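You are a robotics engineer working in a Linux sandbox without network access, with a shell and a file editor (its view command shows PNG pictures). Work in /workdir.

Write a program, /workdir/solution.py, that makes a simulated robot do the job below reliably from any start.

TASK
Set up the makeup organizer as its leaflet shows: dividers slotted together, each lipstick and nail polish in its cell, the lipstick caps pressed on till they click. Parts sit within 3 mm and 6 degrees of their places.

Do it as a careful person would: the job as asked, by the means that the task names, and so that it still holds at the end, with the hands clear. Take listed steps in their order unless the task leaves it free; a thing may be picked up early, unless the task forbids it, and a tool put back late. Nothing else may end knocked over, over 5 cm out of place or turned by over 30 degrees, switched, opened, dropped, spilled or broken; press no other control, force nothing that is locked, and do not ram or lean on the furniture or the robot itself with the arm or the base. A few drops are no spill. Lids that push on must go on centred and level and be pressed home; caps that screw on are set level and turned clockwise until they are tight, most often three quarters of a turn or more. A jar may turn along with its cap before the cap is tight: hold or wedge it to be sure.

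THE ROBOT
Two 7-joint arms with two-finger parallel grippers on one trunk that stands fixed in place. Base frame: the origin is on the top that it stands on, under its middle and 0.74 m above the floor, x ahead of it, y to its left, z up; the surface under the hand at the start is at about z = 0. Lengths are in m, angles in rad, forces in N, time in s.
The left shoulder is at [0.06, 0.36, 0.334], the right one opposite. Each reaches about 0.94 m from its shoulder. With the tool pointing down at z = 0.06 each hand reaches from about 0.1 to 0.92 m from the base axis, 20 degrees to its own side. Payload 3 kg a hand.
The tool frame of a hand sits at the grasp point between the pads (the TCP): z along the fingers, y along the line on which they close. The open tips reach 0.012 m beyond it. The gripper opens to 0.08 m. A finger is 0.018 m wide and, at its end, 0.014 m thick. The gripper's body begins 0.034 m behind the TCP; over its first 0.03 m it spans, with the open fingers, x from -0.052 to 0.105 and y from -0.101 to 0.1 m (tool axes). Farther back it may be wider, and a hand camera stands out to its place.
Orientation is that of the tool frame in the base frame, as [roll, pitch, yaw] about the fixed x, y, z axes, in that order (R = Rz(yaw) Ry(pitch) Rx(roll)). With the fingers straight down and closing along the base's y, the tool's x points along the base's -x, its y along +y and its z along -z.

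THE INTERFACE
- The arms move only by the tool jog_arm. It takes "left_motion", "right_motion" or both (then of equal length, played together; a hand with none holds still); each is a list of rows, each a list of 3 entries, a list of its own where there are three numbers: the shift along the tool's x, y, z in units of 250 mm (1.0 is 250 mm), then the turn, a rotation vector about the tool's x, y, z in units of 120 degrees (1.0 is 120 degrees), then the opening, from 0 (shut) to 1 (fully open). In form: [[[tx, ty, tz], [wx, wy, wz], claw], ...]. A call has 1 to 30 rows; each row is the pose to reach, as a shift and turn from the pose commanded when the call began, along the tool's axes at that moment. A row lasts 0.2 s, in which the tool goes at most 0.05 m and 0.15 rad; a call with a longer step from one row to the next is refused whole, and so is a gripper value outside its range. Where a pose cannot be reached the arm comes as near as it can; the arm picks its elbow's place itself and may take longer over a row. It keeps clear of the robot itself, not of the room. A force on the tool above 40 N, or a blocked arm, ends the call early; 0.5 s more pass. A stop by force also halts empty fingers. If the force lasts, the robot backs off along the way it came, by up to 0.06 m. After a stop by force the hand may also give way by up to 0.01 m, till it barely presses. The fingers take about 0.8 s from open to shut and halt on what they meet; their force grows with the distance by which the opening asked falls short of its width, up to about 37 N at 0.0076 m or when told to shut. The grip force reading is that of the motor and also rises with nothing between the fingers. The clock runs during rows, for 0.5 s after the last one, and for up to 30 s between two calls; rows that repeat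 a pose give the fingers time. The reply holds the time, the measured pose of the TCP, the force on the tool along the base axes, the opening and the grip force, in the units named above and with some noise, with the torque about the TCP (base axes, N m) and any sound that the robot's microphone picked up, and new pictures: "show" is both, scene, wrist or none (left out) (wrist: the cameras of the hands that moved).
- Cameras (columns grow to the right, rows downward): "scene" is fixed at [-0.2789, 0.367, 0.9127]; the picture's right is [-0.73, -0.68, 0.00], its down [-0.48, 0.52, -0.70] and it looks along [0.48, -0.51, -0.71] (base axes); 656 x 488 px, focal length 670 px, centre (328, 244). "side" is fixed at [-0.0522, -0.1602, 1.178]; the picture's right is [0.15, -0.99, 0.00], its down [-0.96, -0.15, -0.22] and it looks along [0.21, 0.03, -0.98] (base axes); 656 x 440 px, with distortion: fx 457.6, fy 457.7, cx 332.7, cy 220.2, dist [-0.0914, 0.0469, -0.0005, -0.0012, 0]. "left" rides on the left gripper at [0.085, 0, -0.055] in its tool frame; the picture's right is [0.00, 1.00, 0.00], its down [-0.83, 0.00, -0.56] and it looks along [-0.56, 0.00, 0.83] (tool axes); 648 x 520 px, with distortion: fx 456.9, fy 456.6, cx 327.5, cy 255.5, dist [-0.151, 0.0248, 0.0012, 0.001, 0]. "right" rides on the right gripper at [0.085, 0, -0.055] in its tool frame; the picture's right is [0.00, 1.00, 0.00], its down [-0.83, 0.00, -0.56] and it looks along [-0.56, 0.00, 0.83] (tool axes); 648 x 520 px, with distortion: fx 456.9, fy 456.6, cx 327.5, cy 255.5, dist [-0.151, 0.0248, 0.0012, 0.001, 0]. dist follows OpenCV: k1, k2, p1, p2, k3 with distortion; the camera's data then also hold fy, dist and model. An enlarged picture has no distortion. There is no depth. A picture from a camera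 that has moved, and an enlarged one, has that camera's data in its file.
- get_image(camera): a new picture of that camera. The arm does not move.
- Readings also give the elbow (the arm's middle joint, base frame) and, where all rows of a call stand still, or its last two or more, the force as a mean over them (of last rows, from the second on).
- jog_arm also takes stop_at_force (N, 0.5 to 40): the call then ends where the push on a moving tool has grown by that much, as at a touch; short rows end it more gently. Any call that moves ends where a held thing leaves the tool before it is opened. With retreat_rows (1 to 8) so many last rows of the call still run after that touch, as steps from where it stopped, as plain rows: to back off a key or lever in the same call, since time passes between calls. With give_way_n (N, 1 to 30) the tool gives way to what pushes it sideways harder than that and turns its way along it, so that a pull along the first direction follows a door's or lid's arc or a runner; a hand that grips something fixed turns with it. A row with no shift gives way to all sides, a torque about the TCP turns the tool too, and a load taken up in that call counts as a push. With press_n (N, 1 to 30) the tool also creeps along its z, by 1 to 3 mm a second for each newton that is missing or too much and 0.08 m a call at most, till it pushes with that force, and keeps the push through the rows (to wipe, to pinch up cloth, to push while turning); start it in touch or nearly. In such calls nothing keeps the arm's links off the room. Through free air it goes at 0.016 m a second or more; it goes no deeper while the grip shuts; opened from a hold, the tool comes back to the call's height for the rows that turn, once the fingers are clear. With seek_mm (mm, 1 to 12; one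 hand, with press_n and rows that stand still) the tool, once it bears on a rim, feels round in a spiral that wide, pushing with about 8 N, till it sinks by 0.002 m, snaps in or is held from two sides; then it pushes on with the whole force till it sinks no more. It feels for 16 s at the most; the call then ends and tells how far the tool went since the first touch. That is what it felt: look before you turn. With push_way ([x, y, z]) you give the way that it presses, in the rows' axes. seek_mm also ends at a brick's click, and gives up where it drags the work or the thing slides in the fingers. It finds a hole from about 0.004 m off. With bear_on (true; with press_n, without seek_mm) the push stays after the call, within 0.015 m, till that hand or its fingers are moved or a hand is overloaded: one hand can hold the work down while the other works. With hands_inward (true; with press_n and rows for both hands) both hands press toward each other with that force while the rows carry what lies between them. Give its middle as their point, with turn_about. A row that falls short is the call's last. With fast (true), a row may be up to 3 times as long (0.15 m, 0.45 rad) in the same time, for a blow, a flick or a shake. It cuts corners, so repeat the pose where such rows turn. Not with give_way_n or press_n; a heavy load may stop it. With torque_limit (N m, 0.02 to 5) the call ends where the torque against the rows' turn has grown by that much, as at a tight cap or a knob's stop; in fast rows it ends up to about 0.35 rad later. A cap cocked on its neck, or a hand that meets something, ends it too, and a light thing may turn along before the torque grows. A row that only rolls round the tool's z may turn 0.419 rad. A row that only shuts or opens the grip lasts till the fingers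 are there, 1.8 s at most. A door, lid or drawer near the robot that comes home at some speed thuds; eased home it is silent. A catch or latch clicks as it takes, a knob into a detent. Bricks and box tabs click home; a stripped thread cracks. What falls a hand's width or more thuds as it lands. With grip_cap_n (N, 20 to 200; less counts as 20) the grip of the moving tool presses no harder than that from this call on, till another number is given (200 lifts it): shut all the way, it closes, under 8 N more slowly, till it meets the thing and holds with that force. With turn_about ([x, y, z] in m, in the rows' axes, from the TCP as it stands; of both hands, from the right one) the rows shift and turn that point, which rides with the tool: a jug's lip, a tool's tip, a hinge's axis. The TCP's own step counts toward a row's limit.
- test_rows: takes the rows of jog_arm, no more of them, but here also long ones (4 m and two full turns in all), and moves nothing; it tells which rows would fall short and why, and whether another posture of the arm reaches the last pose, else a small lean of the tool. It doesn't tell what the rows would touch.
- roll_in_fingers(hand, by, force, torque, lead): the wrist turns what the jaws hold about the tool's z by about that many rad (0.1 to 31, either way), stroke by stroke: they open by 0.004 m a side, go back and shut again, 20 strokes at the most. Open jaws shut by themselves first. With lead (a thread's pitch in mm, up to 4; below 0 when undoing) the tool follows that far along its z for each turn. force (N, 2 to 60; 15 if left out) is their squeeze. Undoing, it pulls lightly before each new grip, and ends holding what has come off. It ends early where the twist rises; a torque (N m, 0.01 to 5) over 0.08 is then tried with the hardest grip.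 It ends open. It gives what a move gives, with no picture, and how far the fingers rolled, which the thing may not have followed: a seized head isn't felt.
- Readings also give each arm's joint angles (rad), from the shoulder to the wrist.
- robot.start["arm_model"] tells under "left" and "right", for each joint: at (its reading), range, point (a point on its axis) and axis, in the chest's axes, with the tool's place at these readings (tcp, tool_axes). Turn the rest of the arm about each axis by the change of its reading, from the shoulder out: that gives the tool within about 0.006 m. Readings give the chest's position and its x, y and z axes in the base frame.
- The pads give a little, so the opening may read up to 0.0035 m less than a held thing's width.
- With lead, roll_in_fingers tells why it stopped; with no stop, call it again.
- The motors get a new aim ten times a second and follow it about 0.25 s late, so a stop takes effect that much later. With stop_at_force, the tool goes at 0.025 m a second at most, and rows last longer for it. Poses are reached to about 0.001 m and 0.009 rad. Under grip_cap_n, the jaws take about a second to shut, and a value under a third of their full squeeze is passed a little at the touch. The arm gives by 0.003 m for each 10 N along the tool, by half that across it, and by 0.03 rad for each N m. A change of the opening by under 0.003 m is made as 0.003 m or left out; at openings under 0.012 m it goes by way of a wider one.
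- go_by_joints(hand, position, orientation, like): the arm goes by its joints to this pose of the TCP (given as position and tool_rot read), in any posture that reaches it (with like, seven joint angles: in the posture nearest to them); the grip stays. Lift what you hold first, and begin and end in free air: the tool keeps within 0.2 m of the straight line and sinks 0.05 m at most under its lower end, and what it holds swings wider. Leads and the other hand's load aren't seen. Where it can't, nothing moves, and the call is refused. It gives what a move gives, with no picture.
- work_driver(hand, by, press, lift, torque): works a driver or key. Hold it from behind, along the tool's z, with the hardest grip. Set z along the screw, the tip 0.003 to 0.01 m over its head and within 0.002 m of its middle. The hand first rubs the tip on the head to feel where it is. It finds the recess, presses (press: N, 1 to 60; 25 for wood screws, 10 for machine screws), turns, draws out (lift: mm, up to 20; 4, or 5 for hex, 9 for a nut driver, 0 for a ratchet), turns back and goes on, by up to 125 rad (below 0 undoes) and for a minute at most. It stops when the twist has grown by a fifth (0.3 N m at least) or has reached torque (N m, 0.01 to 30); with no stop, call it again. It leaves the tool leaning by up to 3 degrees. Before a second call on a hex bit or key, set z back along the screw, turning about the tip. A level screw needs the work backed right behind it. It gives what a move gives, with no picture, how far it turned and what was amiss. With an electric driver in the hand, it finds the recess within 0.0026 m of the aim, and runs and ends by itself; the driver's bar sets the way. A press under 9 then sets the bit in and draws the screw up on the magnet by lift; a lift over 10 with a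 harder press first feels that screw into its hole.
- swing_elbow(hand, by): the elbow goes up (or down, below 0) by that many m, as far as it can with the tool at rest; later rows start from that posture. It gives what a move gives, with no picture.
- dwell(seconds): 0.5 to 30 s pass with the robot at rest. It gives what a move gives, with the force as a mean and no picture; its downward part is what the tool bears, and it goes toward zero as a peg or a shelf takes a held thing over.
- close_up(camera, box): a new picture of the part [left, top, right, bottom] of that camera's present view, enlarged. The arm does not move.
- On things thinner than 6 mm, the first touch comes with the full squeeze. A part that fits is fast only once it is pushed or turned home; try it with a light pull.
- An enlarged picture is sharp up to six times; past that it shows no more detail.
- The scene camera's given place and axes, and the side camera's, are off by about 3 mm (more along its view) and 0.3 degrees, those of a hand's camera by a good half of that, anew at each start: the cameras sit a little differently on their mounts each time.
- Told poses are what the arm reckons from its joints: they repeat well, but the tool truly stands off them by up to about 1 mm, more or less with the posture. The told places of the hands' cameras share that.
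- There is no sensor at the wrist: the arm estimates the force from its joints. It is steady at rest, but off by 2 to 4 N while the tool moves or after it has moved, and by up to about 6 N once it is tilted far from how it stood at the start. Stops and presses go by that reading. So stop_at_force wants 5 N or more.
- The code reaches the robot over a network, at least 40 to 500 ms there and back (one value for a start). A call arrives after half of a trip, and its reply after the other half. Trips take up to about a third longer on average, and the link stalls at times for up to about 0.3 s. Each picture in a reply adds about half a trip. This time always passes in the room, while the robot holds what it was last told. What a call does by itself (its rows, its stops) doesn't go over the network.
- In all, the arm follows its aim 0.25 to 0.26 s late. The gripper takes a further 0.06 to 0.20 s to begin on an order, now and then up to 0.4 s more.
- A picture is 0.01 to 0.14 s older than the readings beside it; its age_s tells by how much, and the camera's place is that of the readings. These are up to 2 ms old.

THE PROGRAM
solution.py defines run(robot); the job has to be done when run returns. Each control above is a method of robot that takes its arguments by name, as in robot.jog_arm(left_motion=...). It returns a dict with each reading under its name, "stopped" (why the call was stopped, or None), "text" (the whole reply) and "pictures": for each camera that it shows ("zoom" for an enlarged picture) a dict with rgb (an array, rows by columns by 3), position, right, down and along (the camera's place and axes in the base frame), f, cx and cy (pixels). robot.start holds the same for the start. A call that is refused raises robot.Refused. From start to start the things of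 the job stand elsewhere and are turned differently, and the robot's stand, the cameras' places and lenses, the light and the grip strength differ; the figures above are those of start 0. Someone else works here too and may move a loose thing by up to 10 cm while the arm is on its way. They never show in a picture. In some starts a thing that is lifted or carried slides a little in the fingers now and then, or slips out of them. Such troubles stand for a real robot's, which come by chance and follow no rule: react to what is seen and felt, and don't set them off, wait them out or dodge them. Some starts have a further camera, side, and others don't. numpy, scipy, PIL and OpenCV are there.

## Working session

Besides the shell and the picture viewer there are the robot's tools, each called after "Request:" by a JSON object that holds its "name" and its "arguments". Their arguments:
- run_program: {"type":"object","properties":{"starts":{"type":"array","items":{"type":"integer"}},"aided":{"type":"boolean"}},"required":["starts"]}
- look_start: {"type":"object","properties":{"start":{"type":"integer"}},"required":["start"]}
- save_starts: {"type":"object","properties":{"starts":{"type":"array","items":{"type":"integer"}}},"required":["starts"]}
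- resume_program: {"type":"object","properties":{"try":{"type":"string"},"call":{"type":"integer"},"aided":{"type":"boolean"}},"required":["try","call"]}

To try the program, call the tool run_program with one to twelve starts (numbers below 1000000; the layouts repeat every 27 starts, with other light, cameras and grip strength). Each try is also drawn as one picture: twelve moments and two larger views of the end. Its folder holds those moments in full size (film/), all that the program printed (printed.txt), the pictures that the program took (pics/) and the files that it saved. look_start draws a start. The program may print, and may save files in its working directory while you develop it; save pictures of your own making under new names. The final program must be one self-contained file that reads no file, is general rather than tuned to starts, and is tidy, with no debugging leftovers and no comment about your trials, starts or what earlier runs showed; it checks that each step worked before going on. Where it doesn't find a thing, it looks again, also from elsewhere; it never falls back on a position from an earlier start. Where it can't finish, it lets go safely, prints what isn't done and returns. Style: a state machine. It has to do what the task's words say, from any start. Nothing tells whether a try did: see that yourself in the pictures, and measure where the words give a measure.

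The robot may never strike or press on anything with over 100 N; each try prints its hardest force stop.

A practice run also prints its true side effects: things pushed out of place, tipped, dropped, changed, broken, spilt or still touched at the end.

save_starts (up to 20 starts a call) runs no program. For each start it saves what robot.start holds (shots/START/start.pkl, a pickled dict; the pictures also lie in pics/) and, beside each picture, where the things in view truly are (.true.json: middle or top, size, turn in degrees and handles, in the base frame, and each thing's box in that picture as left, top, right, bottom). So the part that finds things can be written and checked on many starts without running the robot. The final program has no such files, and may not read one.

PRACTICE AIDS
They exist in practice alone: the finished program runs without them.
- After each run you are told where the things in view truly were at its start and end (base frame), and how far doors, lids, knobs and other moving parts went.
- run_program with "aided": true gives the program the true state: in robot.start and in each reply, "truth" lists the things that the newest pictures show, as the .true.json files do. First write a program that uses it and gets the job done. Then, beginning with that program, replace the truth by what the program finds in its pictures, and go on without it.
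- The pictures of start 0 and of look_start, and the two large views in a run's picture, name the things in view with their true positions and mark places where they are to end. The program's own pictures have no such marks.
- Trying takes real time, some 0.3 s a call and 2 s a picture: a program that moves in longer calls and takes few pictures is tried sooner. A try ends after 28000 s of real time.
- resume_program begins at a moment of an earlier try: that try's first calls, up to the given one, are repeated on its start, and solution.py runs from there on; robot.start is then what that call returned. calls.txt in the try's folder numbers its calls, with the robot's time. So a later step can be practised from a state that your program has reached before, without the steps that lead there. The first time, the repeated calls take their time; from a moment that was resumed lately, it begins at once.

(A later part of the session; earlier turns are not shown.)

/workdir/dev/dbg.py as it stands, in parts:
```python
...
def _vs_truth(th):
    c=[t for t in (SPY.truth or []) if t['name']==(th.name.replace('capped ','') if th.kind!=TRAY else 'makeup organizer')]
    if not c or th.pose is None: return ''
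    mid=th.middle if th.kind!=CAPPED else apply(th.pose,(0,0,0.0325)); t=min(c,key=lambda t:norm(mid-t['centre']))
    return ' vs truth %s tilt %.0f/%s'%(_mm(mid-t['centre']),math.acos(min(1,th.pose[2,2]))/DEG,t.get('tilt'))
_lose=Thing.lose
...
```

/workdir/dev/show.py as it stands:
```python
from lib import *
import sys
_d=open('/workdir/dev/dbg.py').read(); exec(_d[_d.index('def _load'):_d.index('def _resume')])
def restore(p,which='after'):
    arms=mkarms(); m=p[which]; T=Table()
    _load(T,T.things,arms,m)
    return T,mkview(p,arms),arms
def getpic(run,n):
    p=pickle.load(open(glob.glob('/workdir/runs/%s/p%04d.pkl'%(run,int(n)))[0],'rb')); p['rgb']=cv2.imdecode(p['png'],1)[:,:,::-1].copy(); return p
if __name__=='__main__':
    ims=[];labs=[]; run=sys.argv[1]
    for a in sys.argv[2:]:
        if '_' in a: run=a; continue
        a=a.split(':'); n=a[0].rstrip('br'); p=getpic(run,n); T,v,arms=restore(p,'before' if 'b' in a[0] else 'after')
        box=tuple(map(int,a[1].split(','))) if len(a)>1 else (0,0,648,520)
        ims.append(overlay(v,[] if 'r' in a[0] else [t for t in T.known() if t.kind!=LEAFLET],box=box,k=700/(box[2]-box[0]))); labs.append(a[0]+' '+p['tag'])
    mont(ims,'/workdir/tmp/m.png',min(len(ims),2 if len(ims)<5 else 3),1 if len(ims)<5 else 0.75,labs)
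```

Request:
{"name": "run_program", "arguments": {"starts": [110,111,112,113,114,115,116,117,118,119,120,121], "aided": true}}

```text
start 110: the program ran to its end; ended at 988 s after 538 calls; force stops 0; side effects: none; picture: runs/029_start110/film.png
truly, at the start (base frame, m): makeup organizer middle [0.299, -0.044, 0.017], turned 81.0 degrees; long divider middle [0.416, 0.136, 0.022], turned -118.0 degrees; short divider middle [0.38, 0.155, 0.022], turned -118.0 degrees; short divider middle [0.345, 0.173, 0.022], turned -118.0 degrees; short divider middle [0.309, 0.192, 0.022], turned -118.0 degrees; red lipstick middle [0.377, -0.434, 0.033], turned -173.0 degrees; red nail polish middle [0.287, -0.362, 0.036], turned 64.0 degrees; pink lipstick middle [0.152, -0.227, 0.033], turned -91.0 degrees; pink nail polish middle [0.461, -0.145, 0.036], turned -63.0 degrees; orange lipstick middle [0.382, -0.584, 0.033], turned 165.0 degrees; orange nail polish middle [0.627, -0.397, 0.036], turned -27.0 degrees; purple lipstick middle [0.141, -0.465, 0.033], turned -19.0 degrees; purple nail polish middle [0.237, -0.191, 0.036], turned -138.0 degrees; lipstick cap middle [0.266, -0.424, 0.012], turned -74.0 degrees; lipstick cap middle [0.273, -0.571, 0.012], turned 143.0 degrees; lipstick cap middle [0.421, -0.283, 0.012], turned -141.0 degrees
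truly, at the end (base frame, m): makeup organizer middle [0.295, 0.02, 0.017], turned 82.0 degrees; long divider middle [0.298, 0.02, 0.024], turned -98.0 degrees; short divider middle [0.289, -0.019, 0.024], turned 172.0 degrees; short divider middle [0.299, 0.06, 0.024], turned 172.0 degrees; short divider middle [0.295, 0.021, 0.024], turned 172.0 degrees; red lipstick middle [0.308, -0.041, 0.043], turned 66.0 degrees; red nail polish middle [0.287, -0.362, 0.036], turned 64.0 degrees; pink lipstick middle [0.313, -0.003, 0.043], turned 171.0 degrees; pink nail polish middle [0.461, -0.145, 0.036], turned -63.0 degrees; orange lipstick middle [0.317, 0.037, 0.043], turned -142.0 degrees; orange nail polish middle [0.627, -0.397, 0.036], turned -27.0 degrees; purple lipstick middle [0.323, 0.077, 0.043], turned 78.0 degrees; purple nail polish middle [0.237, -0.191, 0.036], turned -138.0 degrees; lipstick cap middle [0.308, -0.041, 0.065], turned 55.0 degrees; lipstick cap middle [0.273, -0.571, 0.012], turned 143.0 degrees; lipstick cap middle [0.421, -0.283, 0.012], turned -141.0 degrees
setback: the views of the tray disagree
setback: the short divider did not go in
setback: dev drop lipstick
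setback: dev drop lipstick cap
setback: no way to take the lipstick cap
setback: no way to take the lipstick cap
setback: no way to take the lipstick cap
setback: no way to take the lipstick cap
setback: no way to take the lipstick cap
END stopped by dev hook
END t=988 real=1371 setbacks=9

start 111: the program ran to its end; ended at 1332 s after 745 calls; force stops 0; side effects: none; picture: runs/029_start111/film.png
truly, at the start (base frame, m): makeup organizer middle [0.288, -0.088, 0.017], turned -63.0 degrees; long divider middle [0.428, 0.22, 0.022], turned -118.0 degrees; short divider middle [0.393, 0.239, 0.022], turned -118.0 degrees; short divider middle [0.357, 0.258, 0.022], turned -118.0 degrees; short divider middle [0.322, 0.277, 0.022], turned -118.0 degrees; red lipstick middle [0.487, 0.043, 0.033], turned -20.0 degrees; red nail polish middle [0.309, -0.281, 0.036], turned -169.0 degrees; pink lipstick middle [0.139, 0.001, 0.033], turned -70.0 degrees; pink nail polish middle [0.267, -0.356, 0.036], turned 97.0 degrees; orange lipstick middle [0.42, -0.102, 0.033], turned 140.0 degrees; orange nail polish middle [0.253, -0.421, 0.036], turned 1.0 degrees; purple lipstick middle [0.243, -0.281, 0.033], turned 135.0 degrees; purple nail polish middle [0.413, -0.011, 0.036], turned 169.0 degrees; lipstick cap middle [0.148, 0.073, 0.012], turned 156.0 degrees; lipstick cap middle [0.142, -0.177, 0.012], turned 16.0 degrees; lipstick cap middle [0.078, -0.228, 0.012], turned 139.0 degrees
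truly, at the end (base frame, m): makeup organizer middle [0.287, -0.088, 0.017], turned -63.0 degrees; long divider middle [0.284, -0.089, 0.024], turned -63.0 degrees; short divider middle [0.269, -0.052, 0.024], turned 27.0 degrees; short divider middle [0.287, -0.087, 0.024], turned 27.0 degrees; short divider middle [0.306, -0.123, 0.024], turned 27.0 degrees; red lipstick middle [0.243, -0.043, 0.043], turned 172.0 degrees; red nail polish middle [0.309, -0.281, 0.036], turned -169.0 degrees; pink lipstick middle [0.261, -0.079, 0.043], turned -57.0 degrees; pink nail polish middle [0.267, -0.356, 0.036], turned 97.0 degrees; orange lipstick middle [0.279, -0.116, 0.043], turned -13.0 degrees; orange nail polish middle [0.253, -0.421, 0.036], turned 1.0 degrees; purple lipstick middle [0.299, -0.151, 0.043], turned -113.0 degrees; purple nail polish middle [0.413, -0.011, 0.036], turned 169.0 degrees; lipstick cap middle [0.261, -0.079, 0.063], turned -2.0 degrees; lipstick cap middle [0.069, -0.012, 0.012], turned 148.0 degrees; lipstick cap middle [0.279, -0.116, 0.063], turned -64.0 degrees
setback: the short divider did not go in
setback: dev drop lipstick
setback: dev drop lipstick cap
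setback: no way to take the lipstick cap
setback: no way to take the lipstick cap
setback: no way to take the lipstick cap
setback: no way to take the lipstick cap
setback: no way to take the lipstick cap
END stopped by dev hook
END t=1331 real=1871 setbacks=8

start 112: the program ran to its end; ended at 1527 s after 781 calls; force stops 0; side effects: none; picture: runs/029_start112/film.png
truly, at the start (base frame, m): makeup organizer middle [0.385, -0.09, 0.017], turned 40.0 degrees; long divider middle [0.362, 0.104, 0.022], turned -115.0 degrees; short divider middle [0.326, 0.121, 0.022], turned -115.0 degrees; short divider middle [0.29, 0.138, 0.022], turned -115.0 degrees; short divider middle [0.253, 0.155, 0.022], turned -115.0 degrees; red lipstick middle [0.398, -0.319, 0.033], turned -154.0 degrees; red nail polish middle [0.496, -0.369, 0.036], turned -161.0 degrees; pink lipstick middle [0.146, 0.026, 0.033], turned 172.0 degrees; pink nail polish middle [0.193, -0.165, 0.036], turned -112.0 degrees; orange lipstick middle [0.296, -0.243, 0.033], turned -162.0 degrees; orange nail polish middle [0.312, -0.331, 0.036], turned -47.0 degrees; purple lipstick middle [0.513, -0.527, 0.033], turned 45.0 degrees; purple nail polish middle [0.377, -0.223, 0.036], turned 164.0 degrees; lipstick cap middle [0.24, -0.475, 0.012], turned -10.0 degrees; lipstick cap middle [0.244, -0.047, 0.012], turned -14.0 degrees; lipstick cap middle [0.459, -0.496, 0.012], turned 103.0 degrees
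truly, at the end (base frame, m): makeup organizer middle [0.384, -0.09, 0.017], turned 40.0 degrees; long divider middle [0.387, -0.094, 0.024], turned -140.0 degrees; short divider middle [0.415, -0.065, 0.024], turned 130.0 degrees; short divider middle [0.354, -0.116, 0.024], turned 130.0 degrees; short divider middle [0.384, -0.09, 0.024], turned 130.0 degrees; red lipstick middle [0.351, -0.145, 0.043], turned -69.0 degrees; red nail polish middle [0.328, -0.117, 0.046], turned -50.0 degrees; pink lipstick middle [0.382, -0.119, 0.043], turned -178.0 degrees; pink nail polish middle [0.193, -0.165, 0.036], turned -112.0 degrees; orange lipstick middle [0.413, -0.092, 0.043], turned 178.0 degrees; orange nail polish middle [0.312, -0.331, 0.036], turned -47.0 degrees; purple lipstick middle [0.442, -0.068, 0.043], turned 86.0 degrees; purple nail polish middle [0.377, -0.223, 0.036], turned 164.0 degrees; lipstick cap middle [0.382, -0.119, 0.063], turned 80.0 degrees; lipstick cap middle [0.413, -0.092, 0.063], turned 72.0 degrees; lipstick cap middle [0.442, -0.068, 0.063], turned -100.0 degrees
setback: dev drop lipstick
setback: dev drop lipstick cap
setback: dev drop nail polish
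setback: no way to take the red nail polish
setback: no way to take the red nail polish
setback: no way to take the red nail polish
setback: no way to take the red nail polish
setback: no way to take the red nail polish
END stopped by dev hook
END t=1526 real=2090 setbacks=8

start 113: the program ran to its end; ended at 2692 s after 1199 calls; force stops 0; side effects: none; picture: runs/029_start113/film.png
truly, at the start (base frame, m): makeup organizer middle [0.322, -0.127, 0.017], turned -85.0 degrees; long divider middle [0.376, 0.137, 0.022], turned -109.0 degrees; short divider middle [0.339, 0.15, 0.022], turned -109.0 degrees; short divider middle [0.301, 0.163, 0.022], turned -109.0 degrees; short divider middle [0.263, 0.176, 0.022], turned -109.0 degrees; red lipstick middle [0.197, -0.313, 0.033], turned -64.0 degrees; red nail polish middle [0.365, -0.416, 0.036], turned 146.0 degrees; pink lipstick middle [0.343, -0.264, 0.033], turned 93.0 degrees; pink nail polish middle [0.281, -0.37, 0.036], turned 97.0 degrees; orange lipstick middle [0.292, -0.279, 0.033], turned 97.0 degrees; orange nail polish middle [0.316, -0.474, 0.036], turned -19.0 degrees; purple lipstick middle [0.126, -0.073, 0.033], turned -126.0 degrees; purple nail polish middle [0.423, -0.483, 0.036], turned 58.0 degrees; lipstick cap middle [0.42, 0.015, 0.012], turned 54.0 degrees; lipstick cap middle [0.195, -0.15, 0.012], turned 89.0 degrees; lipstick cap middle [0.413, -0.238, 0.012], turned 127.0 degrees
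truly, at the end (base frame, m): makeup organizer middle [0.322, -0.126, 0.017], turned -85.0 degrees; long divider middle [0.318, -0.127, 0.024], turned 95.0 degrees; short divider middle [0.325, -0.167, 0.024], turned 5.0 degrees; short divider middle [0.318, -0.087, 0.024], turned 4.0 degrees; short divider middle [0.322, -0.126, 0.024], turned 5.0 degrees; red lipstick middle [0.296, -0.068, 0.043], turned -150.0 degrees; red nail polish middle [0.333, -0.065, 0.046], turned -175.0 degrees; pink lipstick middle [0.3, -0.107, 0.043], turned -98.0 degrees; pink nail polish middle [0.336, -0.106, 0.046], turned 5.0 degrees; orange lipstick middle [0.303, -0.148, 0.043], turned 147.0 degrees; orange nail polish middle [0.339, -0.146, 0.046], turned 5.0 degrees; purple lipstick middle [0.307, -0.189, 0.043], turned 96.0 degrees; purple nail polish middle [0.342, -0.186, 0.046], turned 94.0 degrees; lipstick cap middle [0.3, -0.107, 0.063], turned -11.0 degrees; lipstick cap middle [0.303, -0.148, 0.063], turned 96.0 degrees; lipstick cap middle [0.296, -0.068, 0.063], turned 41.0 degrees
setback: dev drop lipstick
setback: dev drop lipstick cap
setback: the lipstick cap did not go in
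setback: the lipstick cap did not go in
setback: the lipstick cap did not go in
setback: dev drop nail polish
setback: no way to take the purple nail polish
setback: no way to take the purple nail polish
setback: no way to take the purple nail polish
setback: no way to take the purple nail polish
setback: no way to take the purple nail polish
END stopped by dev hook
END t=2691 real=3310 setbacks=11

start 114: the program ran to its end; ended at 2007 s after 1047 calls; force stops 0; side effects: none; picture: runs/029_start114/film.png
truly, at the start (base frame, m): makeup organizer middle [0.364, -0.065, 0.017], turned -83.0 degrees; long divider middle [0.456, 0.097, 0.022], turned -91.0 degrees; short divider middle [0.416, 0.098, 0.022], turned -91.0 degrees; short divider middle [0.376, 0.098, 0.022], turned -91.0 degrees; short divider middle [0.336, 0.099, 0.022], turned -91.0 degrees; red lipstick middle [0.148, -0.481, 0.033], turned 47.0 degrees; red nail polish middle [0.327, -0.273, 0.036], turned -64.0 degrees; pink lipstick middle [0.261, 0.043, 0.033], turned 77.0 degrees; pink nail polish middle [0.41, -0.442, 0.036], turned -79.0 degrees; orange lipstick middle [0.394, -0.514, 0.033], turned -35.0 degrees; orange nail polish middle [0.2, -0.121, 0.036], turned 27.0 degrees; purple lipstick middle [0.33, -0.195, 0.033], turned -40.0 degrees; purple nail polish middle [0.271, -0.503, 0.036], turned -78.0 degrees; lipstick cap middle [0.203, -0.465, 0.012], turned -68.0 degrees; lipstick cap middle [0.403, -0.375, 0.012], turned 150.0 degrees; lipstick cap middle [0.252, -0.298, 0.012], turned 147.0 degrees
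truly, at the end (base frame, m): makeup organizer middle [0.364, -0.066, 0.017], turned -83.0 degrees; long divider middle [0.36, -0.066, 0.024], turned -83.0 degrees; short divider middle [0.364, -0.066, 0.024], turned 7.0 degrees; short divider middle [0.359, -0.026, 0.024], turned 7.0 degrees; short divider middle [0.369, -0.106, 0.024], turned 7.0 degrees; red lipstick middle [0.337, -0.008, 0.043], turned 113.0 degrees; red nail polish middle [0.374, -0.004, 0.046], turned 7.0 degrees; pink lipstick middle [0.342, -0.047, 0.043], turned 113.0 degrees; pink nail polish middle [0.378, -0.045, 0.046], turned 6.0 degrees; orange lipstick middle [0.346, -0.089, 0.043], turned -165.0 degrees; orange nail polish middle [0.382, -0.084, 0.046], turned 96.0 degrees; purple lipstick middle [0.351, -0.127, 0.043], turned -153.0 degrees; purple nail polish middle [0.387, -0.124, 0.046], turned -84.0 degrees; lipstick cap middle [0.351, -0.127, 0.063], turned -23.0 degrees; lipstick cap middle [0.337, -0.008, 0.063], turned 51.0 degrees; lipstick cap middle [0.342, -0.047, 0.063], turned 136.0 degrees
setback: the short divider did not go in
setback: dev drop lipstick
setback: dev drop lipstick cap
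setback: dev drop nail polish
END t=2007 real=2508 setbacks=4

start 115: the program ran to its end; ended at 1276 s after 661 calls; force stops 0; side effects: none; picture: runs/029_start115/film.png
truly, at the start (base frame, m): makeup organizer middle [0.317, -0.011, 0.017], turned 178.0 degrees; long divider middle [0.389, 0.14, 0.022], turned -113.0 degrees; short divider middle [0.352, 0.155, 0.022], turned -113.0 degrees; short divider middle [0.315, 0.171, 0.022], turned -113.0 degrees; short divider middle [0.278, 0.187, 0.022], turned -113.0 degrees; red lipstick middle [0.398, -0.319, 0.033], turned 140.0 degrees; red nail polish middle [0.385, -0.444, 0.036], turned -109.0 degrees; pink lipstick middle [0.233, -0.167, 0.033], turned 152.0 degrees; pink nail polish middle [0.238, -0.481, 0.036], turned -5.0 degrees; orange lipstick middle [0.177, -0.202, 0.033], turned -28.0 degrees; orange nail polish middle [0.357, -0.105, 0.036], turned -75.0 degrees; purple lipstick middle [0.294, -0.339, 0.033], turned -125.0 degrees; purple nail polish middle [0.365, -0.232, 0.036], turned 38.0 degrees; lipstick cap middle [0.311, 0.069, 0.012], turned 161.0 degrees; lipstick cap middle [0.335, -0.531, 0.012], turned -63.0 degrees; lipstick cap middle [0.266, -0.106, 0.012], turned 132.0 degrees
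truly, at the end (base frame, m): makeup organizer middle [0.316, -0.011, 0.017], turned 178.0 degrees; long divider middle [0.316, -0.007, 0.024], turned 178.0 degrees; short divider middle [0.356, -0.012, 0.024], turned -92.0 degrees; short divider middle [0.316, -0.011, 0.024], turned -92.0 degrees; short divider middle [0.276, -0.009, 0.024], turned -92.0 degrees; red lipstick middle [0.551, 0.174, 0.033], turned 35.0 degrees; red nail polish middle [0.385, -0.444, 0.036], turned -109.0 degrees; pink lipstick middle [0.335, 0.007, 0.043], turned -136.0 degrees; pink nail polish middle [0.238, -0.481, 0.036], turned -5.0 degrees; orange lipstick middle [0.4, 0.3, 0.033], turned -119.0 degrees; orange nail polish middle [0.357, -0.105, 0.036], turned -75.0 degrees; purple lipstick middle [0.257, 0.012, 0.043], turned -39.0 degrees; purple nail polish middle [0.365, -0.232, 0.036], turned 38.0 degrees; lipstick cap middle [0.311, 0.069, 0.012], turned 161.0 degrees; lipstick cap middle [0.335, 0.007, 0.065], turned 7.0 degrees; lipstick cap middle [0.266, -0.106, 0.012], turned 132.0 degrees
setback: the short divider did not go in
setback: the short divider did not go in
setback: dev drop lipstick
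setback: the lipstick cap did not go in
setback: the lipstick cap did not go in
setback: dev drop lipstick cap
setback: no way to take the lipstick cap
setback: no way to take the lipstick cap
setback: no way to take the lipstick cap
setback: no way to take the lipstick cap
setback: no way to take the lipstick cap
END stopped by dev hook
END t=1276 real=1957 setbacks=11

start 116: the program ran to its end; ended at 678 s after 399 calls; force stops 0; side effects: none; picture: runs/029_start116/film.png
truly, at the start (base frame, m): makeup organizer middle [0.283, 0.03, 0.017], turned -86.0 degrees; long divider middle [0.419, 0.204, 0.022], turned -82.0 degrees; short divider middle [0.379, 0.199, 0.022], turned -82.0 degrees; short divider middle [0.34, 0.193, 0.022], turned -82.0 degrees; short divider middle [0.3, 0.188, 0.022], turned -82.0 degrees; red lipstick middle [0.269, -0.342, 0.033], turned -158.0 degrees; red nail polish middle [0.458, 0.054, 0.036], turned -58.0 degrees; pink lipstick middle [0.459, -0.055, 0.033], turned 87.0 degrees; pink nail polish middle [0.257, -0.16, 0.036], turned -97.0 degrees; orange lipstick middle [0.21, -0.325, 0.033], turned -20.0 degrees; orange nail polish middle [0.387, -0.241, 0.036], turned -76.0 degrees; purple lipstick middle [0.392, 0.071, 0.033], turned 91.0 degrees; purple nail polish middle [0.355, -0.332, 0.036], turned -39.0 degrees; lipstick cap middle [0.209, -0.105, 0.012], turned 94.0 degrees; lipstick cap middle [0.386, -0.004, 0.012], turned -147.0 degrees; lipstick cap middle [0.361, -0.43, 0.012], turned 114.0 degrees
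truly, at the end (base frame, m): makeup organizer middle [0.228, 0.043, 0.017], turned -91.0 degrees; long divider middle [0.224, 0.043, 0.024], turned -91.0 degrees; short divider middle [0.228, 0.043, 0.024], turned -1.0 degrees; short divider middle [0.229, 0.083, 0.024], turned -1.0 degrees; short divider middle [0.227, 0.003, 0.024], turned -1.0 degrees; red lipstick middle [0.21, 0.101, 0.043], turned 126.0 degrees; red nail polish middle [0.458, 0.054, 0.036], turned -58.0 degrees; pink lipstick middle [0.208, 0.064, 0.043], turned -155.0 degrees; pink nail polish middle [0.257, -0.16, 0.036], turned -97.0 degrees; orange lipstick middle [0.208, 0.022, 0.043], turned -126.0 degrees; orange nail polish middle [0.387, -0.241, 0.036], turned -76.0 degrees; purple lipstick middle [0.256, 0.062, 0.049], turned 11.0 degrees; purple nail polish middle [0.355, -0.332, 0.036], turned -39.0 degrees; lipstick cap middle [0.209, -0.105, 0.012], turned 94.0 degrees; lipstick cap middle [0.386, -0.004, 0.012], turned -147.0 degrees; lipstick cap middle [0.361, -0.43, 0.012], turned 114.0 degrees
setback: the views of the tray disagree
setback: dev drop lipstick
setback: no way to take the purple lipstick
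setback: no way to take the purple lipstick
setback: no way to take the purple lipstick
setback: no way to take the purple lipstick
setback: no way to take the purple lipstick
END stopped by dev hook
END t=678 real=1161 setbacks=7

start 117: the program ran to its end; ended at 2363 s after 1152 calls; force stops 0; side effects: none; picture: runs/029_start117/film.png
truly, at the start (base frame, m): makeup organizer middle [0.288, -0.089, 0.017], turned 48.0 degrees; long divider middle [0.38, 0.177, 0.022], turned -60.0 degrees; short divider middle [0.345, 0.158, 0.022], turned -60.0 degrees; short divider middle [0.31, 0.138, 0.022], turned -60.0 degrees; short divider middle [0.276, 0.118, 0.022], turned -60.0 degrees; red lipstick middle [0.529, -0.388, 0.033], turned -83.0 degrees; red nail polish middle [0.45, -0.038, 0.036], turned -5.0 degrees; pink lipstick middle [0.46, -0.12, 0.033], turned 175.0 degrees; pink nail polish middle [0.352, -0.317, 0.036], turned -147.0 degrees; orange lipstick middle [0.328, -0.573, 0.033], turned -131.0 degrees; orange nail polish middle [0.353, -0.427, 0.036], turned 9.0 degrees; purple lipstick middle [0.248, -0.38, 0.033], turned 143.0 degrees; purple nail polish middle [0.144, -0.138, 0.036], turned 114.0 degrees; lipstick cap middle [0.233, -0.545, 0.012], turned -163.0 degrees; lipstick cap middle [0.295, -0.431, 0.012], turned 173.0 degrees; lipstick cap middle [0.226, -0.302, 0.012], turned -168.0 degrees
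truly, at the end (base frame, m): makeup organizer middle [0.288, -0.089, 0.017], turned 48.0 degrees; long divider middle [0.291, -0.092, 0.024], turned -132.0 degrees; short divider middle [0.288, -0.09, 0.024], turned 138.0 degrees; short divider middle [0.261, -0.119, 0.024], turned 138.0 degrees; short divider middle [0.315, -0.059, 0.024], turned 138.0 degrees; red lipstick middle [0.264, -0.148, 0.043], turned -114.0 degrees; red nail polish middle [0.237, -0.124, 0.046], turned -44.0 degrees; pink lipstick middle [0.29, -0.117, 0.043], turned 118.0 degrees; pink nail polish middle [0.262, -0.094, 0.046], turned -42.0 degrees; orange lipstick middle [0.316, -0.088, 0.043], turned 7.0 degrees; orange nail polish middle [0.29, -0.064, 0.046], turned 138.0 degrees; purple lipstick middle [0.343, -0.058, 0.043], turned 176.0 degrees; purple nail polish middle [0.316, -0.035, 0.046], turned 48.0 degrees; lipstick cap middle [0.264, -0.148, 0.063], turned 7.0 degrees; lipstick cap middle [0.343, -0.058, 0.063], turned 5.0 degrees; lipstick cap middle [0.316, -0.088, 0.063], turned 19.0 degrees
setback: dev drop lipstick
setback: dev drop lipstick cap
setback: the fingers did not close on the lipstick cap
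setback: the lipstick cap is not where it was
setback: dev drop nail polish
setback: the red nail polish did not go in
END t=2363 real=2847 setbacks=6

start 118: the program ran to its end; ended at 1438 s after 653 calls; force stops 0; side effects: none; picture: runs/029_start118/film.png
truly, at the start (base frame, m): makeup organizer middle [0.337, 0.002, 0.017], turned -89.0 degrees; long divider middle [0.499, 0.233, 0.022], turned -113.0 degrees; short divider middle [0.462, 0.248, 0.022], turned -113.0 degrees; short divider middle [0.426, 0.264, 0.022], turned -113.0 degrees; short divider middle [0.389, 0.279, 0.022], turned -113.0 degrees; red lipstick middle [0.219, -0.333, 0.033], turned 70.0 degrees; red nail polish middle [0.271, 0.161, 0.036], turned -38.0 degrees; pink lipstick middle [0.385, -0.194, 0.033], turned -153.0 degrees; pink nail polish middle [0.277, -0.163, 0.036], turned 3.0 degrees; orange lipstick middle [0.179, -0.09, 0.033], turned 157.0 degrees; orange nail polish middle [0.208, 0.058, 0.036], turned -131.0 degrees; purple lipstick middle [0.403, -0.261, 0.033], turned -9.0 degrees; purple nail polish middle [0.292, -0.263, 0.036], turned -21.0 degrees; lipstick cap middle [0.23, -0.034, 0.012], turned 17.0 degrees; lipstick cap middle [0.428, -0.102, 0.012], turned 28.0 degrees; lipstick cap middle [0.161, -0.147, 0.012], turned 153.0 degrees
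truly, at the end (base frame, m): makeup organizer middle [0.337, 0.0, 0.017], turned -88.0 degrees; long divider middle [0.333, 0.0, 0.024], turned 92.0 degrees; short divider middle [0.338, 0.0, 0.024], turned 1.0 degrees; short divider middle [0.339, -0.04, 0.024], turned 2.0 degrees; short divider middle [0.336, 0.04, 0.024], turned 2.0 degrees; red lipstick middle [0.315, 0.059, 0.043], turned 41.0 degrees; red nail polish middle [0.271, 0.161, 0.036], turned -38.0 degrees; pink lipstick middle [0.317, 0.019, 0.043], turned -166.0 degrees; pink nail polish middle [0.277, -0.163, 0.036], turned 3.0 degrees; orange lipstick middle [0.318, -0.021, 0.043], turned -178.0 degrees; orange nail polish middle [0.525, -0.425, 0.036], turned -179.0 degrees; purple lipstick middle [0.319, -0.059, 0.043], turned -37.0 degrees; purple nail polish middle [0.292, -0.263, 0.036], turned -21.0 degrees; lipstick cap middle [0.23, -0.034, 0.012], turned 17.0 degrees; lipstick cap middle [0.428, -0.102, 0.012], turned 28.0 degrees; lipstick cap middle [0.161, -0.147, 0.012], turned 153.0 degrees
setback: dev drop lipstick
setback: the lipstick cap did not go in
setback: dev drop lipstick cap
setback: no way to take the lipstick cap
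setback: no way to take the lipstick cap
setback: no way to take the lipstick cap
setback: no way to take the lipstick cap
setback: no way to take the lipstick cap
END stopped by dev hook
END t=1437 real=2099 setbacks=8

start 119: the program ran to its end; ended at 1128 s after 634 calls; force stops 0; side effects: none; picture: runs/029_start119/film.png
truly, at the start (base frame, m): makeup organizer middle [0.254, -0.074, 0.017], turned -69.0 degrees; long divider middle [0.319, 0.138, 0.022], turned -97.0 degrees; short divider middle [0.279, 0.143, 0.022], turned -97.0 degrees; short divider middle [0.24, 0.147, 0.022], turned -97.0 degrees; short divider middle [0.2, 0.152, 0.022], turned -97.0 degrees; red lipstick middle [0.24, -0.426, 0.033], turned 122.0 degrees; red nail polish middle [0.461, -0.066, 0.036], turned -43.0 degrees; pink lipstick middle [0.39, -0.359, 0.033], turned 82.0 degrees; pink nail polish middle [0.177, -0.246, 0.036], turned -139.0 degrees; orange lipstick middle [0.296, -0.25, 0.033], turned -39.0 degrees; orange nail polish middle [0.448, -0.373, 0.036], turned 25.0 degrees; purple lipstick middle [0.328, -0.387, 0.033], turned -20.0 degrees; purple nail polish middle [0.533, -0.478, 0.036], turned 146.0 degrees; lipstick cap middle [0.35, -0.508, 0.012], turned 158.0 degrees; lipstick cap middle [0.379, -0.249, 0.012], turned 4.0 degrees; lipstick cap middle [0.385, -0.035, 0.012], turned 98.0 degrees
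truly, at the end (base frame, m): makeup organizer middle [0.236, -0.003, 0.017], turned -70.0 degrees; long divider middle [0.233, -0.004, 0.024], turned -70.0 degrees; short divider middle [0.251, -0.04, 0.024], turned 20.0 degrees; short divider middle [0.236, -0.003, 0.024], turned 20.0 degrees; short divider middle [0.223, 0.035, 0.024], turned 20.0 degrees; red lipstick middle [0.196, 0.047, 0.043], turned 65.0 degrees; red nail polish middle [0.461, -0.066, 0.036], turned -43.0 degrees; pink lipstick middle [0.211, 0.008, 0.043], turned -78.0 degrees; pink nail polish middle [0.177, -0.246, 0.036], turned -139.0 degrees; orange lipstick middle [0.225, -0.028, 0.043], turned -19.0 degrees; orange nail polish middle [0.448, -0.373, 0.036], turned 25.0 degrees; purple lipstick middle [0.238, -0.066, 0.043], turned -135.0 degrees; purple nail polish middle [0.533, -0.478, 0.036], turned 146.0 degrees; lipstick cap middle [0.225, -0.028, 0.063], turned -36.0 degrees; lipstick cap middle [0.196, 0.047, 0.063], turned 50.0 degrees; lipstick cap middle [0.211, 0.008, 0.063], turned -38.0 degrees
setback: the views of the tray disagree
setback: dev drop lipstick
setback: dev drop lipstick cap
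setback: no way to take the lipstick cap
setback: no way to take the lipstick cap
setback: no way to take the lipstick cap
setback: no way to take the lipstick cap
setback: no way to take the lipstick cap
END stopped by dev hook
END t=1128 real=1522 setbacks=8

start 120: the program ran to its end; ended at 1692 s after 967 calls; force stops 0; side effects: none; picture: runs/029_start120/film.png
truly, at the start (base frame, m): makeup organizer middle [0.232, 0.086, 0.017], turned 24.0 degrees; long divider middle [0.462, 0.259, 0.022], turned -94.0 degrees; short divider middle [0.422, 0.261, 0.022], turned -94.0 degrees; short divider middle [0.382, 0.264, 0.022], turned -94.0 degrees; short divider middle [0.343, 0.267, 0.022], turned -94.0 degrees; red lipstick middle [0.307, -0.069, 0.033], turned 93.0 degrees; red nail polish middle [0.226, -0.328, 0.036], turned 14.0 degrees; pink lipstick middle [0.068, -0.083, 0.033], turned -134.0 degrees; pink nail polish middle [0.213, -0.468, 0.036], turned -86.0 degrees; orange lipstick middle [0.428, -0.474, 0.033], turned -13.0 degrees; orange nail polish middle [0.416, -0.255, 0.036], turned 143.0 degrees; purple lipstick middle [0.364, -0.326, 0.033], turned -144.0 degrees; purple nail polish middle [0.373, -0.401, 0.036], turned 48.0 degrees; lipstick cap middle [0.398, 0.005, 0.012], turned -101.0 degrees; lipstick cap middle [0.342, -0.132, 0.012], turned -166.0 degrees; lipstick cap middle [0.22, -0.042, 0.012], turned 54.0 degrees
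truly, at the end (base frame, m): makeup organizer middle [0.233, 0.086, 0.017], turned 24.0 degrees; long divider middle [0.235, 0.083, 0.024], turned 24.0 degrees; short divider middle [0.27, 0.103, 0.024], turned 114.0 degrees; short divider middle [0.196, 0.071, 0.024], turned 114.0 degrees; short divider middle [0.233, 0.087, 0.024], turned 114.0 degrees; red lipstick middle [0.186, 0.043, 0.043], turned 72.0 degrees; red nail polish middle [0.171, 0.078, 0.046], turned -67.0 degrees; pink lipstick middle [0.222, 0.06, 0.043], turned -110.0 degrees; pink nail polish middle [0.209, 0.093, 0.046], turned -68.0 degrees; orange lipstick middle [0.26, 0.076, 0.043], turned -121.0 degrees; orange nail polish middle [0.245, 0.11, 0.046], turned -157.0 degrees; purple lipstick middle [0.297, 0.092, 0.043], turned 134.0 degrees; purple nail polish middle [0.282, 0.125, 0.046], turned 114.0 degrees; lipstick cap middle [0.222, 0.06, 0.063], turned 70.0 degrees; lipstick cap middle [0.186, 0.043, 0.063], turned -66.0 degrees; lipstick cap middle [0.297, 0.092, 0.063], turned 69.0 degrees
setback: dev drop lipstick
setback: things near the lipstick cap have moved
setback: the lipstick cap did not go in
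setback: the lipstick cap did not go in
setback: dev drop lipstick cap
setback: dev drop nail polish
END t=1692 real=2273 setbacks=6

start 121: the program ran to its end; ended at 479 s after 281 calls; force stops 0; side effects: none; picture: runs/029_start121/film.png
truly, at the start (base frame, m): makeup organizer middle [0.195, -0.051, 0.017], turned -173.0 degrees; long divider middle [0.315, 0.135, 0.022], turned -68.0 degrees; short divider middle [0.278, 0.12, 0.022], turned -68.0 degrees; short divider middle [0.241, 0.105, 0.022], turned -68.0 degrees; short divider middle [0.204, 0.09, 0.022], turned -68.0 degrees; red lipstick middle [0.354, -0.189, 0.033], turned -75.0 degrees; red nail polish middle [0.359, -0.022, 0.036], turned -3.0 degrees; pink lipstick middle [0.578, -0.461, 0.033], turned -104.0 degrees; pink nail polish middle [0.316, -0.301, 0.036], turned 108.0 degrees; orange lipstick middle [0.385, -0.095, 0.033], turned 17.0 degrees; orange nail polish middle [0.478, -0.378, 0.036], turned -141.0 degrees; purple lipstick middle [0.422, -0.232, 0.033], turned 154.0 degrees; purple nail polish middle [0.276, -0.229, 0.036], turned -104.0 degrees; lipstick cap middle [0.443, -0.545, 0.012], turned 115.0 degrees; lipstick cap middle [0.328, -0.456, 0.012], turned 14.0 degrees; lipstick cap middle [0.457, -0.012, 0.012], turned -161.0 degrees
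truly, at the end (base frame, m): makeup organizer middle [0.196, -0.051, 0.017], turned -173.0 degrees; long divider middle [0.196, -0.047, 0.024], turned 7.0 degrees; short divider middle [0.197, -0.051, 0.024], turned -83.0 degrees; short divider middle [0.236, -0.047, 0.024], turned -83.0 degrees; short divider middle [0.156, -0.056, 0.024], turned -83.0 degrees; red lipstick middle [0.254, -0.023, 0.043], turned -113.0 degrees; red nail polish middle [0.359, -0.022, 0.036], turned -3.0 degrees; pink lipstick middle [0.191, 0.024, 0.012], turned -49.0 degrees; pink nail polish middle [0.316, -0.301, 0.036], turned 108.0 degrees; orange lipstick middle [0.385, -0.095, 0.033], turned 17.0 degrees; orange nail polish middle [0.478, -0.378, 0.036], turned -141.0 degrees; purple lipstick middle [0.422, -0.232, 0.033], turned 154.0 degrees; purple nail polish middle [0.276, -0.229, 0.036], turned -104.0 degrees; lipstick cap middle [0.443, -0.545, 0.012], turned 115.0 degrees; lipstick cap middle [0.328, -0.456, 0.012], turned 14.0 degrees; lipstick cap middle [0.457, -0.012, 0.012], turned -161.0 degrees
setback: dev drop lipstick
setback: no way to take the pink lipstick
setback: no way to take the pink lipstick
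setback: no way to take the pink lipstick
setback: no way to take the pink lipstick
setback: no way to take the pink lipstick
END stopped by dev hook
END t=479 real=990 setbacks=6
```

```bash
cd /workdir/dev; for d in ../runs/029*; do echo "== $(basename $d)"; grep -E 'FALLEN|dev drop .* insert' $d/log.txt | sed 's/ *FALLEN//; s/array//; s/vs truth//; s/>> //' | cut -c1-130; done
```

```text
== 029_start110
dev drop red lipstick insert [12.6 -68.9 -0.0]
 red lipstick ('[-178.1 -43.8 12.3]', 'up', ([ 0.987, -0.162,  0.   ]), '  [-0.3 -0.5 0.0] tilt 90/90')
dev drop lipstick cap insert [-0.0 -0.0 -0.0]
 lipstick cap ('[-59.4 -21.0 67.4]', 'up', ([-0.883,  0.047, -0.468]), '  [-0.9 -0.5 1.8] tilt 118/0')
== 029_start111
dev drop purple lipstick insert [-0.0 -0.0 -0.0]
 purple lipstick None
 purple lipstick ('[60.4 -19.1 44.6]', 'up', ([ 0.067, -0.017,  0.998]), '  [0.3 0.2 1.3] tilt 4/0')
dev drop lipstick cap insert [-55.2 -43.0 -0.0]
 lipstick cap None
 lipstick cap ('[-206.2 -50.7 12.6]', 'up', ([-0.998, -0.064,  0.   ]), '  [0.1 0.5 0.0] tilt 90/90')
== 029_start112
dev drop purple lipstick insert [0.0 -0.0 -0.0]
 purple lipstick ('[53.5 -18.1 46.2]', 'up', ([ 0.246, -0.307,  0.919]), '  [-1.3 -0.3 1.6] tilt 23/21')
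dev drop lipstick cap insert [1.6 -14.9 -0.0]
 lipstick cap ('[-72.9 -129.4 12.8]', 'up', ([-0.865, -0.502,  0.   ]), '  [0.0 0.3 0.0] tilt 90/90')
dev drop red nail polish insert [0.0 -0.0 -0.0]
 red nail polish ('[-48.1 -2.0 25.4]', 'up', ([-0.971,  0.239, -0.013]), '  [20.1 -6.5 -20.9] tilt 91/0')
== 029_start113
dev drop purple lipstick insert [-59.1 37.5 -0.0]
 purple lipstick ('[-25.2 -91.4 12.7]', 'up', ([ 0.699, -0.715, -0.   ]), '  [0.2 0.7 0.0] tilt 90/90')
dev drop lipstick cap insert [-17.6 24.3 -0.0]
 lipstick cap ('[53.4 -178.7 12.0]', 'up', ([-0.983, -0.183,  0.   ]), '  [0.4 -0.1 0.0] tilt 90/90')
dev drop purple nail polish insert [0.0 -0.0 -0.0]
 purple nail polish ('[49.3 0.0 24.6]', 'up', ([-0.894,  0.415,  0.171]), '  [-15.8 10.6 -21.9] tilt 80/0')
== 029_start114
dev drop orange lipstick insert [3.3 -29.8 -0.0]
 orange lipstick ('[73.7 -19.6 43.8]', 'up', ([ 0.348, -0.879,  0.327]), '  [-0.1 -0.2 -0.1] tilt 71/71')
dev drop lipstick cap insert [-61.0 34.3 -0.0]
 lipstick cap None
 lipstick cap ('[272.0 -124.9 12.8]', 'up', ([-0.982, -0.191,  0.   ]), '  [-18.9 -117.5 0.0] tilt 90/90')
dev drop red nail polish insert [-2.5 -14.8 -0.0]
 red nail polish ('[-75.6 15.2 50.2]', 'up', ([-0.873, -0.01 ,  0.488]), '  [-0.1 0.3 0.1] tilt 61/60')
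== 029_start115
dev drop purple lipstick insert [5.2 -49.7 -0.0]
 purple lipstick ('[173.0 -24.2 11.8]', 'up', ([ 0.991,  0.136, -0.   ]), '  [0.3 0.5 0.0] tilt 90/90')
dev drop lipstick cap insert [-0.0 -0.0 -0.0]
 lipstick cap ('[-17.5 -20.2 64.6]', 'up', ([-0.901, -0.163,  0.403]), '  [-0.5 1.9 -1.3] tilt 66/0')
 lipstick cap ('[-17.2 -16.9 63.1]', 'up', ([-0.986, -0.061,  0.158]), '  [-0.8 -1.6 -2.5] tilt 81/0')
== 029_start116
dev drop purple lipstick insert [45.2 21.3 -0.0]
 purple lipstick ('[-21.0 28.3 49.0]', 'up', ([ 0.804, -0.592, -0.065]), '  [-0.1 0.3 -0.8] tilt 94/94')
== 029_start117
dev drop red lipstick insert [37.2 -33.4 -0.0]
 red lipstick ('[-33.4 -116.4 12.8]', 'up', ([ 0.997, -0.073, -0.   ]), '  [0.5 -0.5 0.0] tilt 90/90')
dev drop lipstick cap insert [30.0 -40.0 -0.0]
 lipstick cap ('[-68.6 -66.0 18.7]', 'up', ([-0.991,  0.008,  0.133]), '  [65.1 118.1 6.9] tilt 82/90')
 lipstick cap ('[23.7 -83.7 10.9]', 'up', ([-0.868, -0.496, -0.   ]), '  [139.4 174.6 0.0] tilt 90/90')
dev drop red nail polish insert [46.6 18.2 -0.0]
 red nail polish ('[-59.8 110.8 15.7]', 'up', ([-1.,  0., -0.]), '  [-0.8 0.4 -0.1] tilt 90/90')
== 029_start118
dev drop orange lipstick insert [-44.7 -22.3 -0.0]
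 orange lipstick ('[4.9 -80.3 12.4]', 'up', ([ 0.993, -0.119, -0.   ]), '  [0.2 0.3 0.0] tilt 90/90')
dev drop lipstick cap insert [-0.0 0.0 0.0]
 lipstick cap ('[-60.9 -21.2 64.1]', 'up', ([0.284, 0.873, 0.398]), '  [84.6 94.5 52.1] tilt 67/90')
== 029_start119
dev drop red lipstick insert [0.0 -0.0 -0.0]
 red lipstick ('[-61.4 -19.6 44.0]', 'up', ([-0.071, -0.022,  0.997]), '  [-0.1 0.7 0.5] tilt 4/0')
dev drop lipstick cap insert [16.2 -47.3 -0.0]
 lipstick cap ('[108.0 -23.7 18.5]', 'up', ([-0.972,  0.06 ,  0.227]), '  [26.8 -83.7 -44.8] tilt 77/0')
== 029_start120
dev drop orange lipstick insert [8.8 -28.7 -0.0]
 orange lipstick ('[16.4 -132.9 12.1]', 'up', ([ 0.866, -0.5  ,  0.   ]), '  [-0.4 0.2 0.0] tilt 90/90')
dev drop lipstick cap insert [50.0 0.1 -0.0]
 lipstick cap ('[48.8 -247.6 12.4]', 'up', ([-0.908, -0.42 , -0.   ]), '  [-0.2 -0.1 0.0] tilt 90/90')
dev drop orange nail polish insert [29.8 -63.3 -0.0]
 orange nail polish ('[33.1 -127.1 15.8]', 'up', ([-1.,  0., -0.]), '  [-0.8 -0.3 -0.1] tilt 90/90')
== 029_start121
dev drop pink lipstick insert [19.4 -22.9 -0.0]
 pink lipstick ('[-4.1 -75.7 11.9]', 'up', ([ 0.004, -1.   , -0.   ]), '  [-0.3 0.2 0.0] tilt 90/90')
```

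```bash
cd /workdir/dev; cat t20.py; ls t4*.py t5*.py; cat t49.py 2>/dev/null | head -30
```

```text
from show import *
from show import _load
S=np.array([1e3,1e3,1e3,57.3,57.3,57.3])
def allpics(run):
    return [int(f[-8:-4]) for f in sorted(glob.glob('/workdir/runs/%s/p*.pkl'%run))]
def recal(run):
    arms=mkarms(); vs=[]
    for n in allpics(run):
        p=getpic(run,n)
        if p['tag'] not in('survey','calibrate'): break
        v=mkview(p,arms); last=p
        if p['tag']=='calibrate': vs.append(v)
    T=restore(last)[0]
    for n,a in arms.items():
        e=calibrate(a,[v for v in vs if v.arm is a],T); print(n,'%.2fmm'%(e*1e3),twist_between(np.eye(4),a.mount_error)*S,T.tray.middle*1e3,heading(T.tray.pose[:3,0])/DEG)
    return {n:a.mount_error for n,a in arms.items()}
IMS=[]
if __name__=='__main__':
  run=sys.argv[1]; M=recal(run); hold=None
  for n in allpics(run):
    p=getpic(run,n)
    if p['tag']=='approach': hold=None
    if p['tag'] not in('carry','insert') or n>int(sys.argv[2]): continue
    for k in M: p['before']['arms'][k]=(M[k],)+p['before']['arms'][k][1:]
    T,v,arms=restore(p,'before'); a=v.arm; th=a.load
    th.hold=th.local if hold is None else hold; h0=th.hold
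    t0=time.time(); s=T.measure_held(th,v); hold=th.hold
    if str(n) in sys.argv[3:]: IMS.append(overlay(v,T.known(T.leaflet),[th],k=500,margin=25))
    c=[t for t in p['truth'] if t['name']==th.name]
    t=min(c,key=lambda t:norm(np.array(t['centre'])-th.middle)) if c else None
    print(n,p['tag'][0],a.name[0],th.name[-9:],'s=%.2f %.1fs'%(s,time.time()-t0),(apply(th.local,th.shape.middle)*1e3).round(1),t and ((apply(th.local,th.shape.middle)-apply(inverse(a.pose),t['centre']))*1e3).round(1),'tilt %.1f'%(math.acos(th.pose[2,2])/DEG),t and t['tilt'],'SLIP'*(hold is not h0))
  if IMS: cv2.imwrite('/workdir/tmp/m.png',np.hstack([cv2.copyMakeBorder(i,0,510-len(i),0,6,0) for i in IMS]))
t4.py
t40.py
t41.py
t42.py
t5.py
t50.py
```

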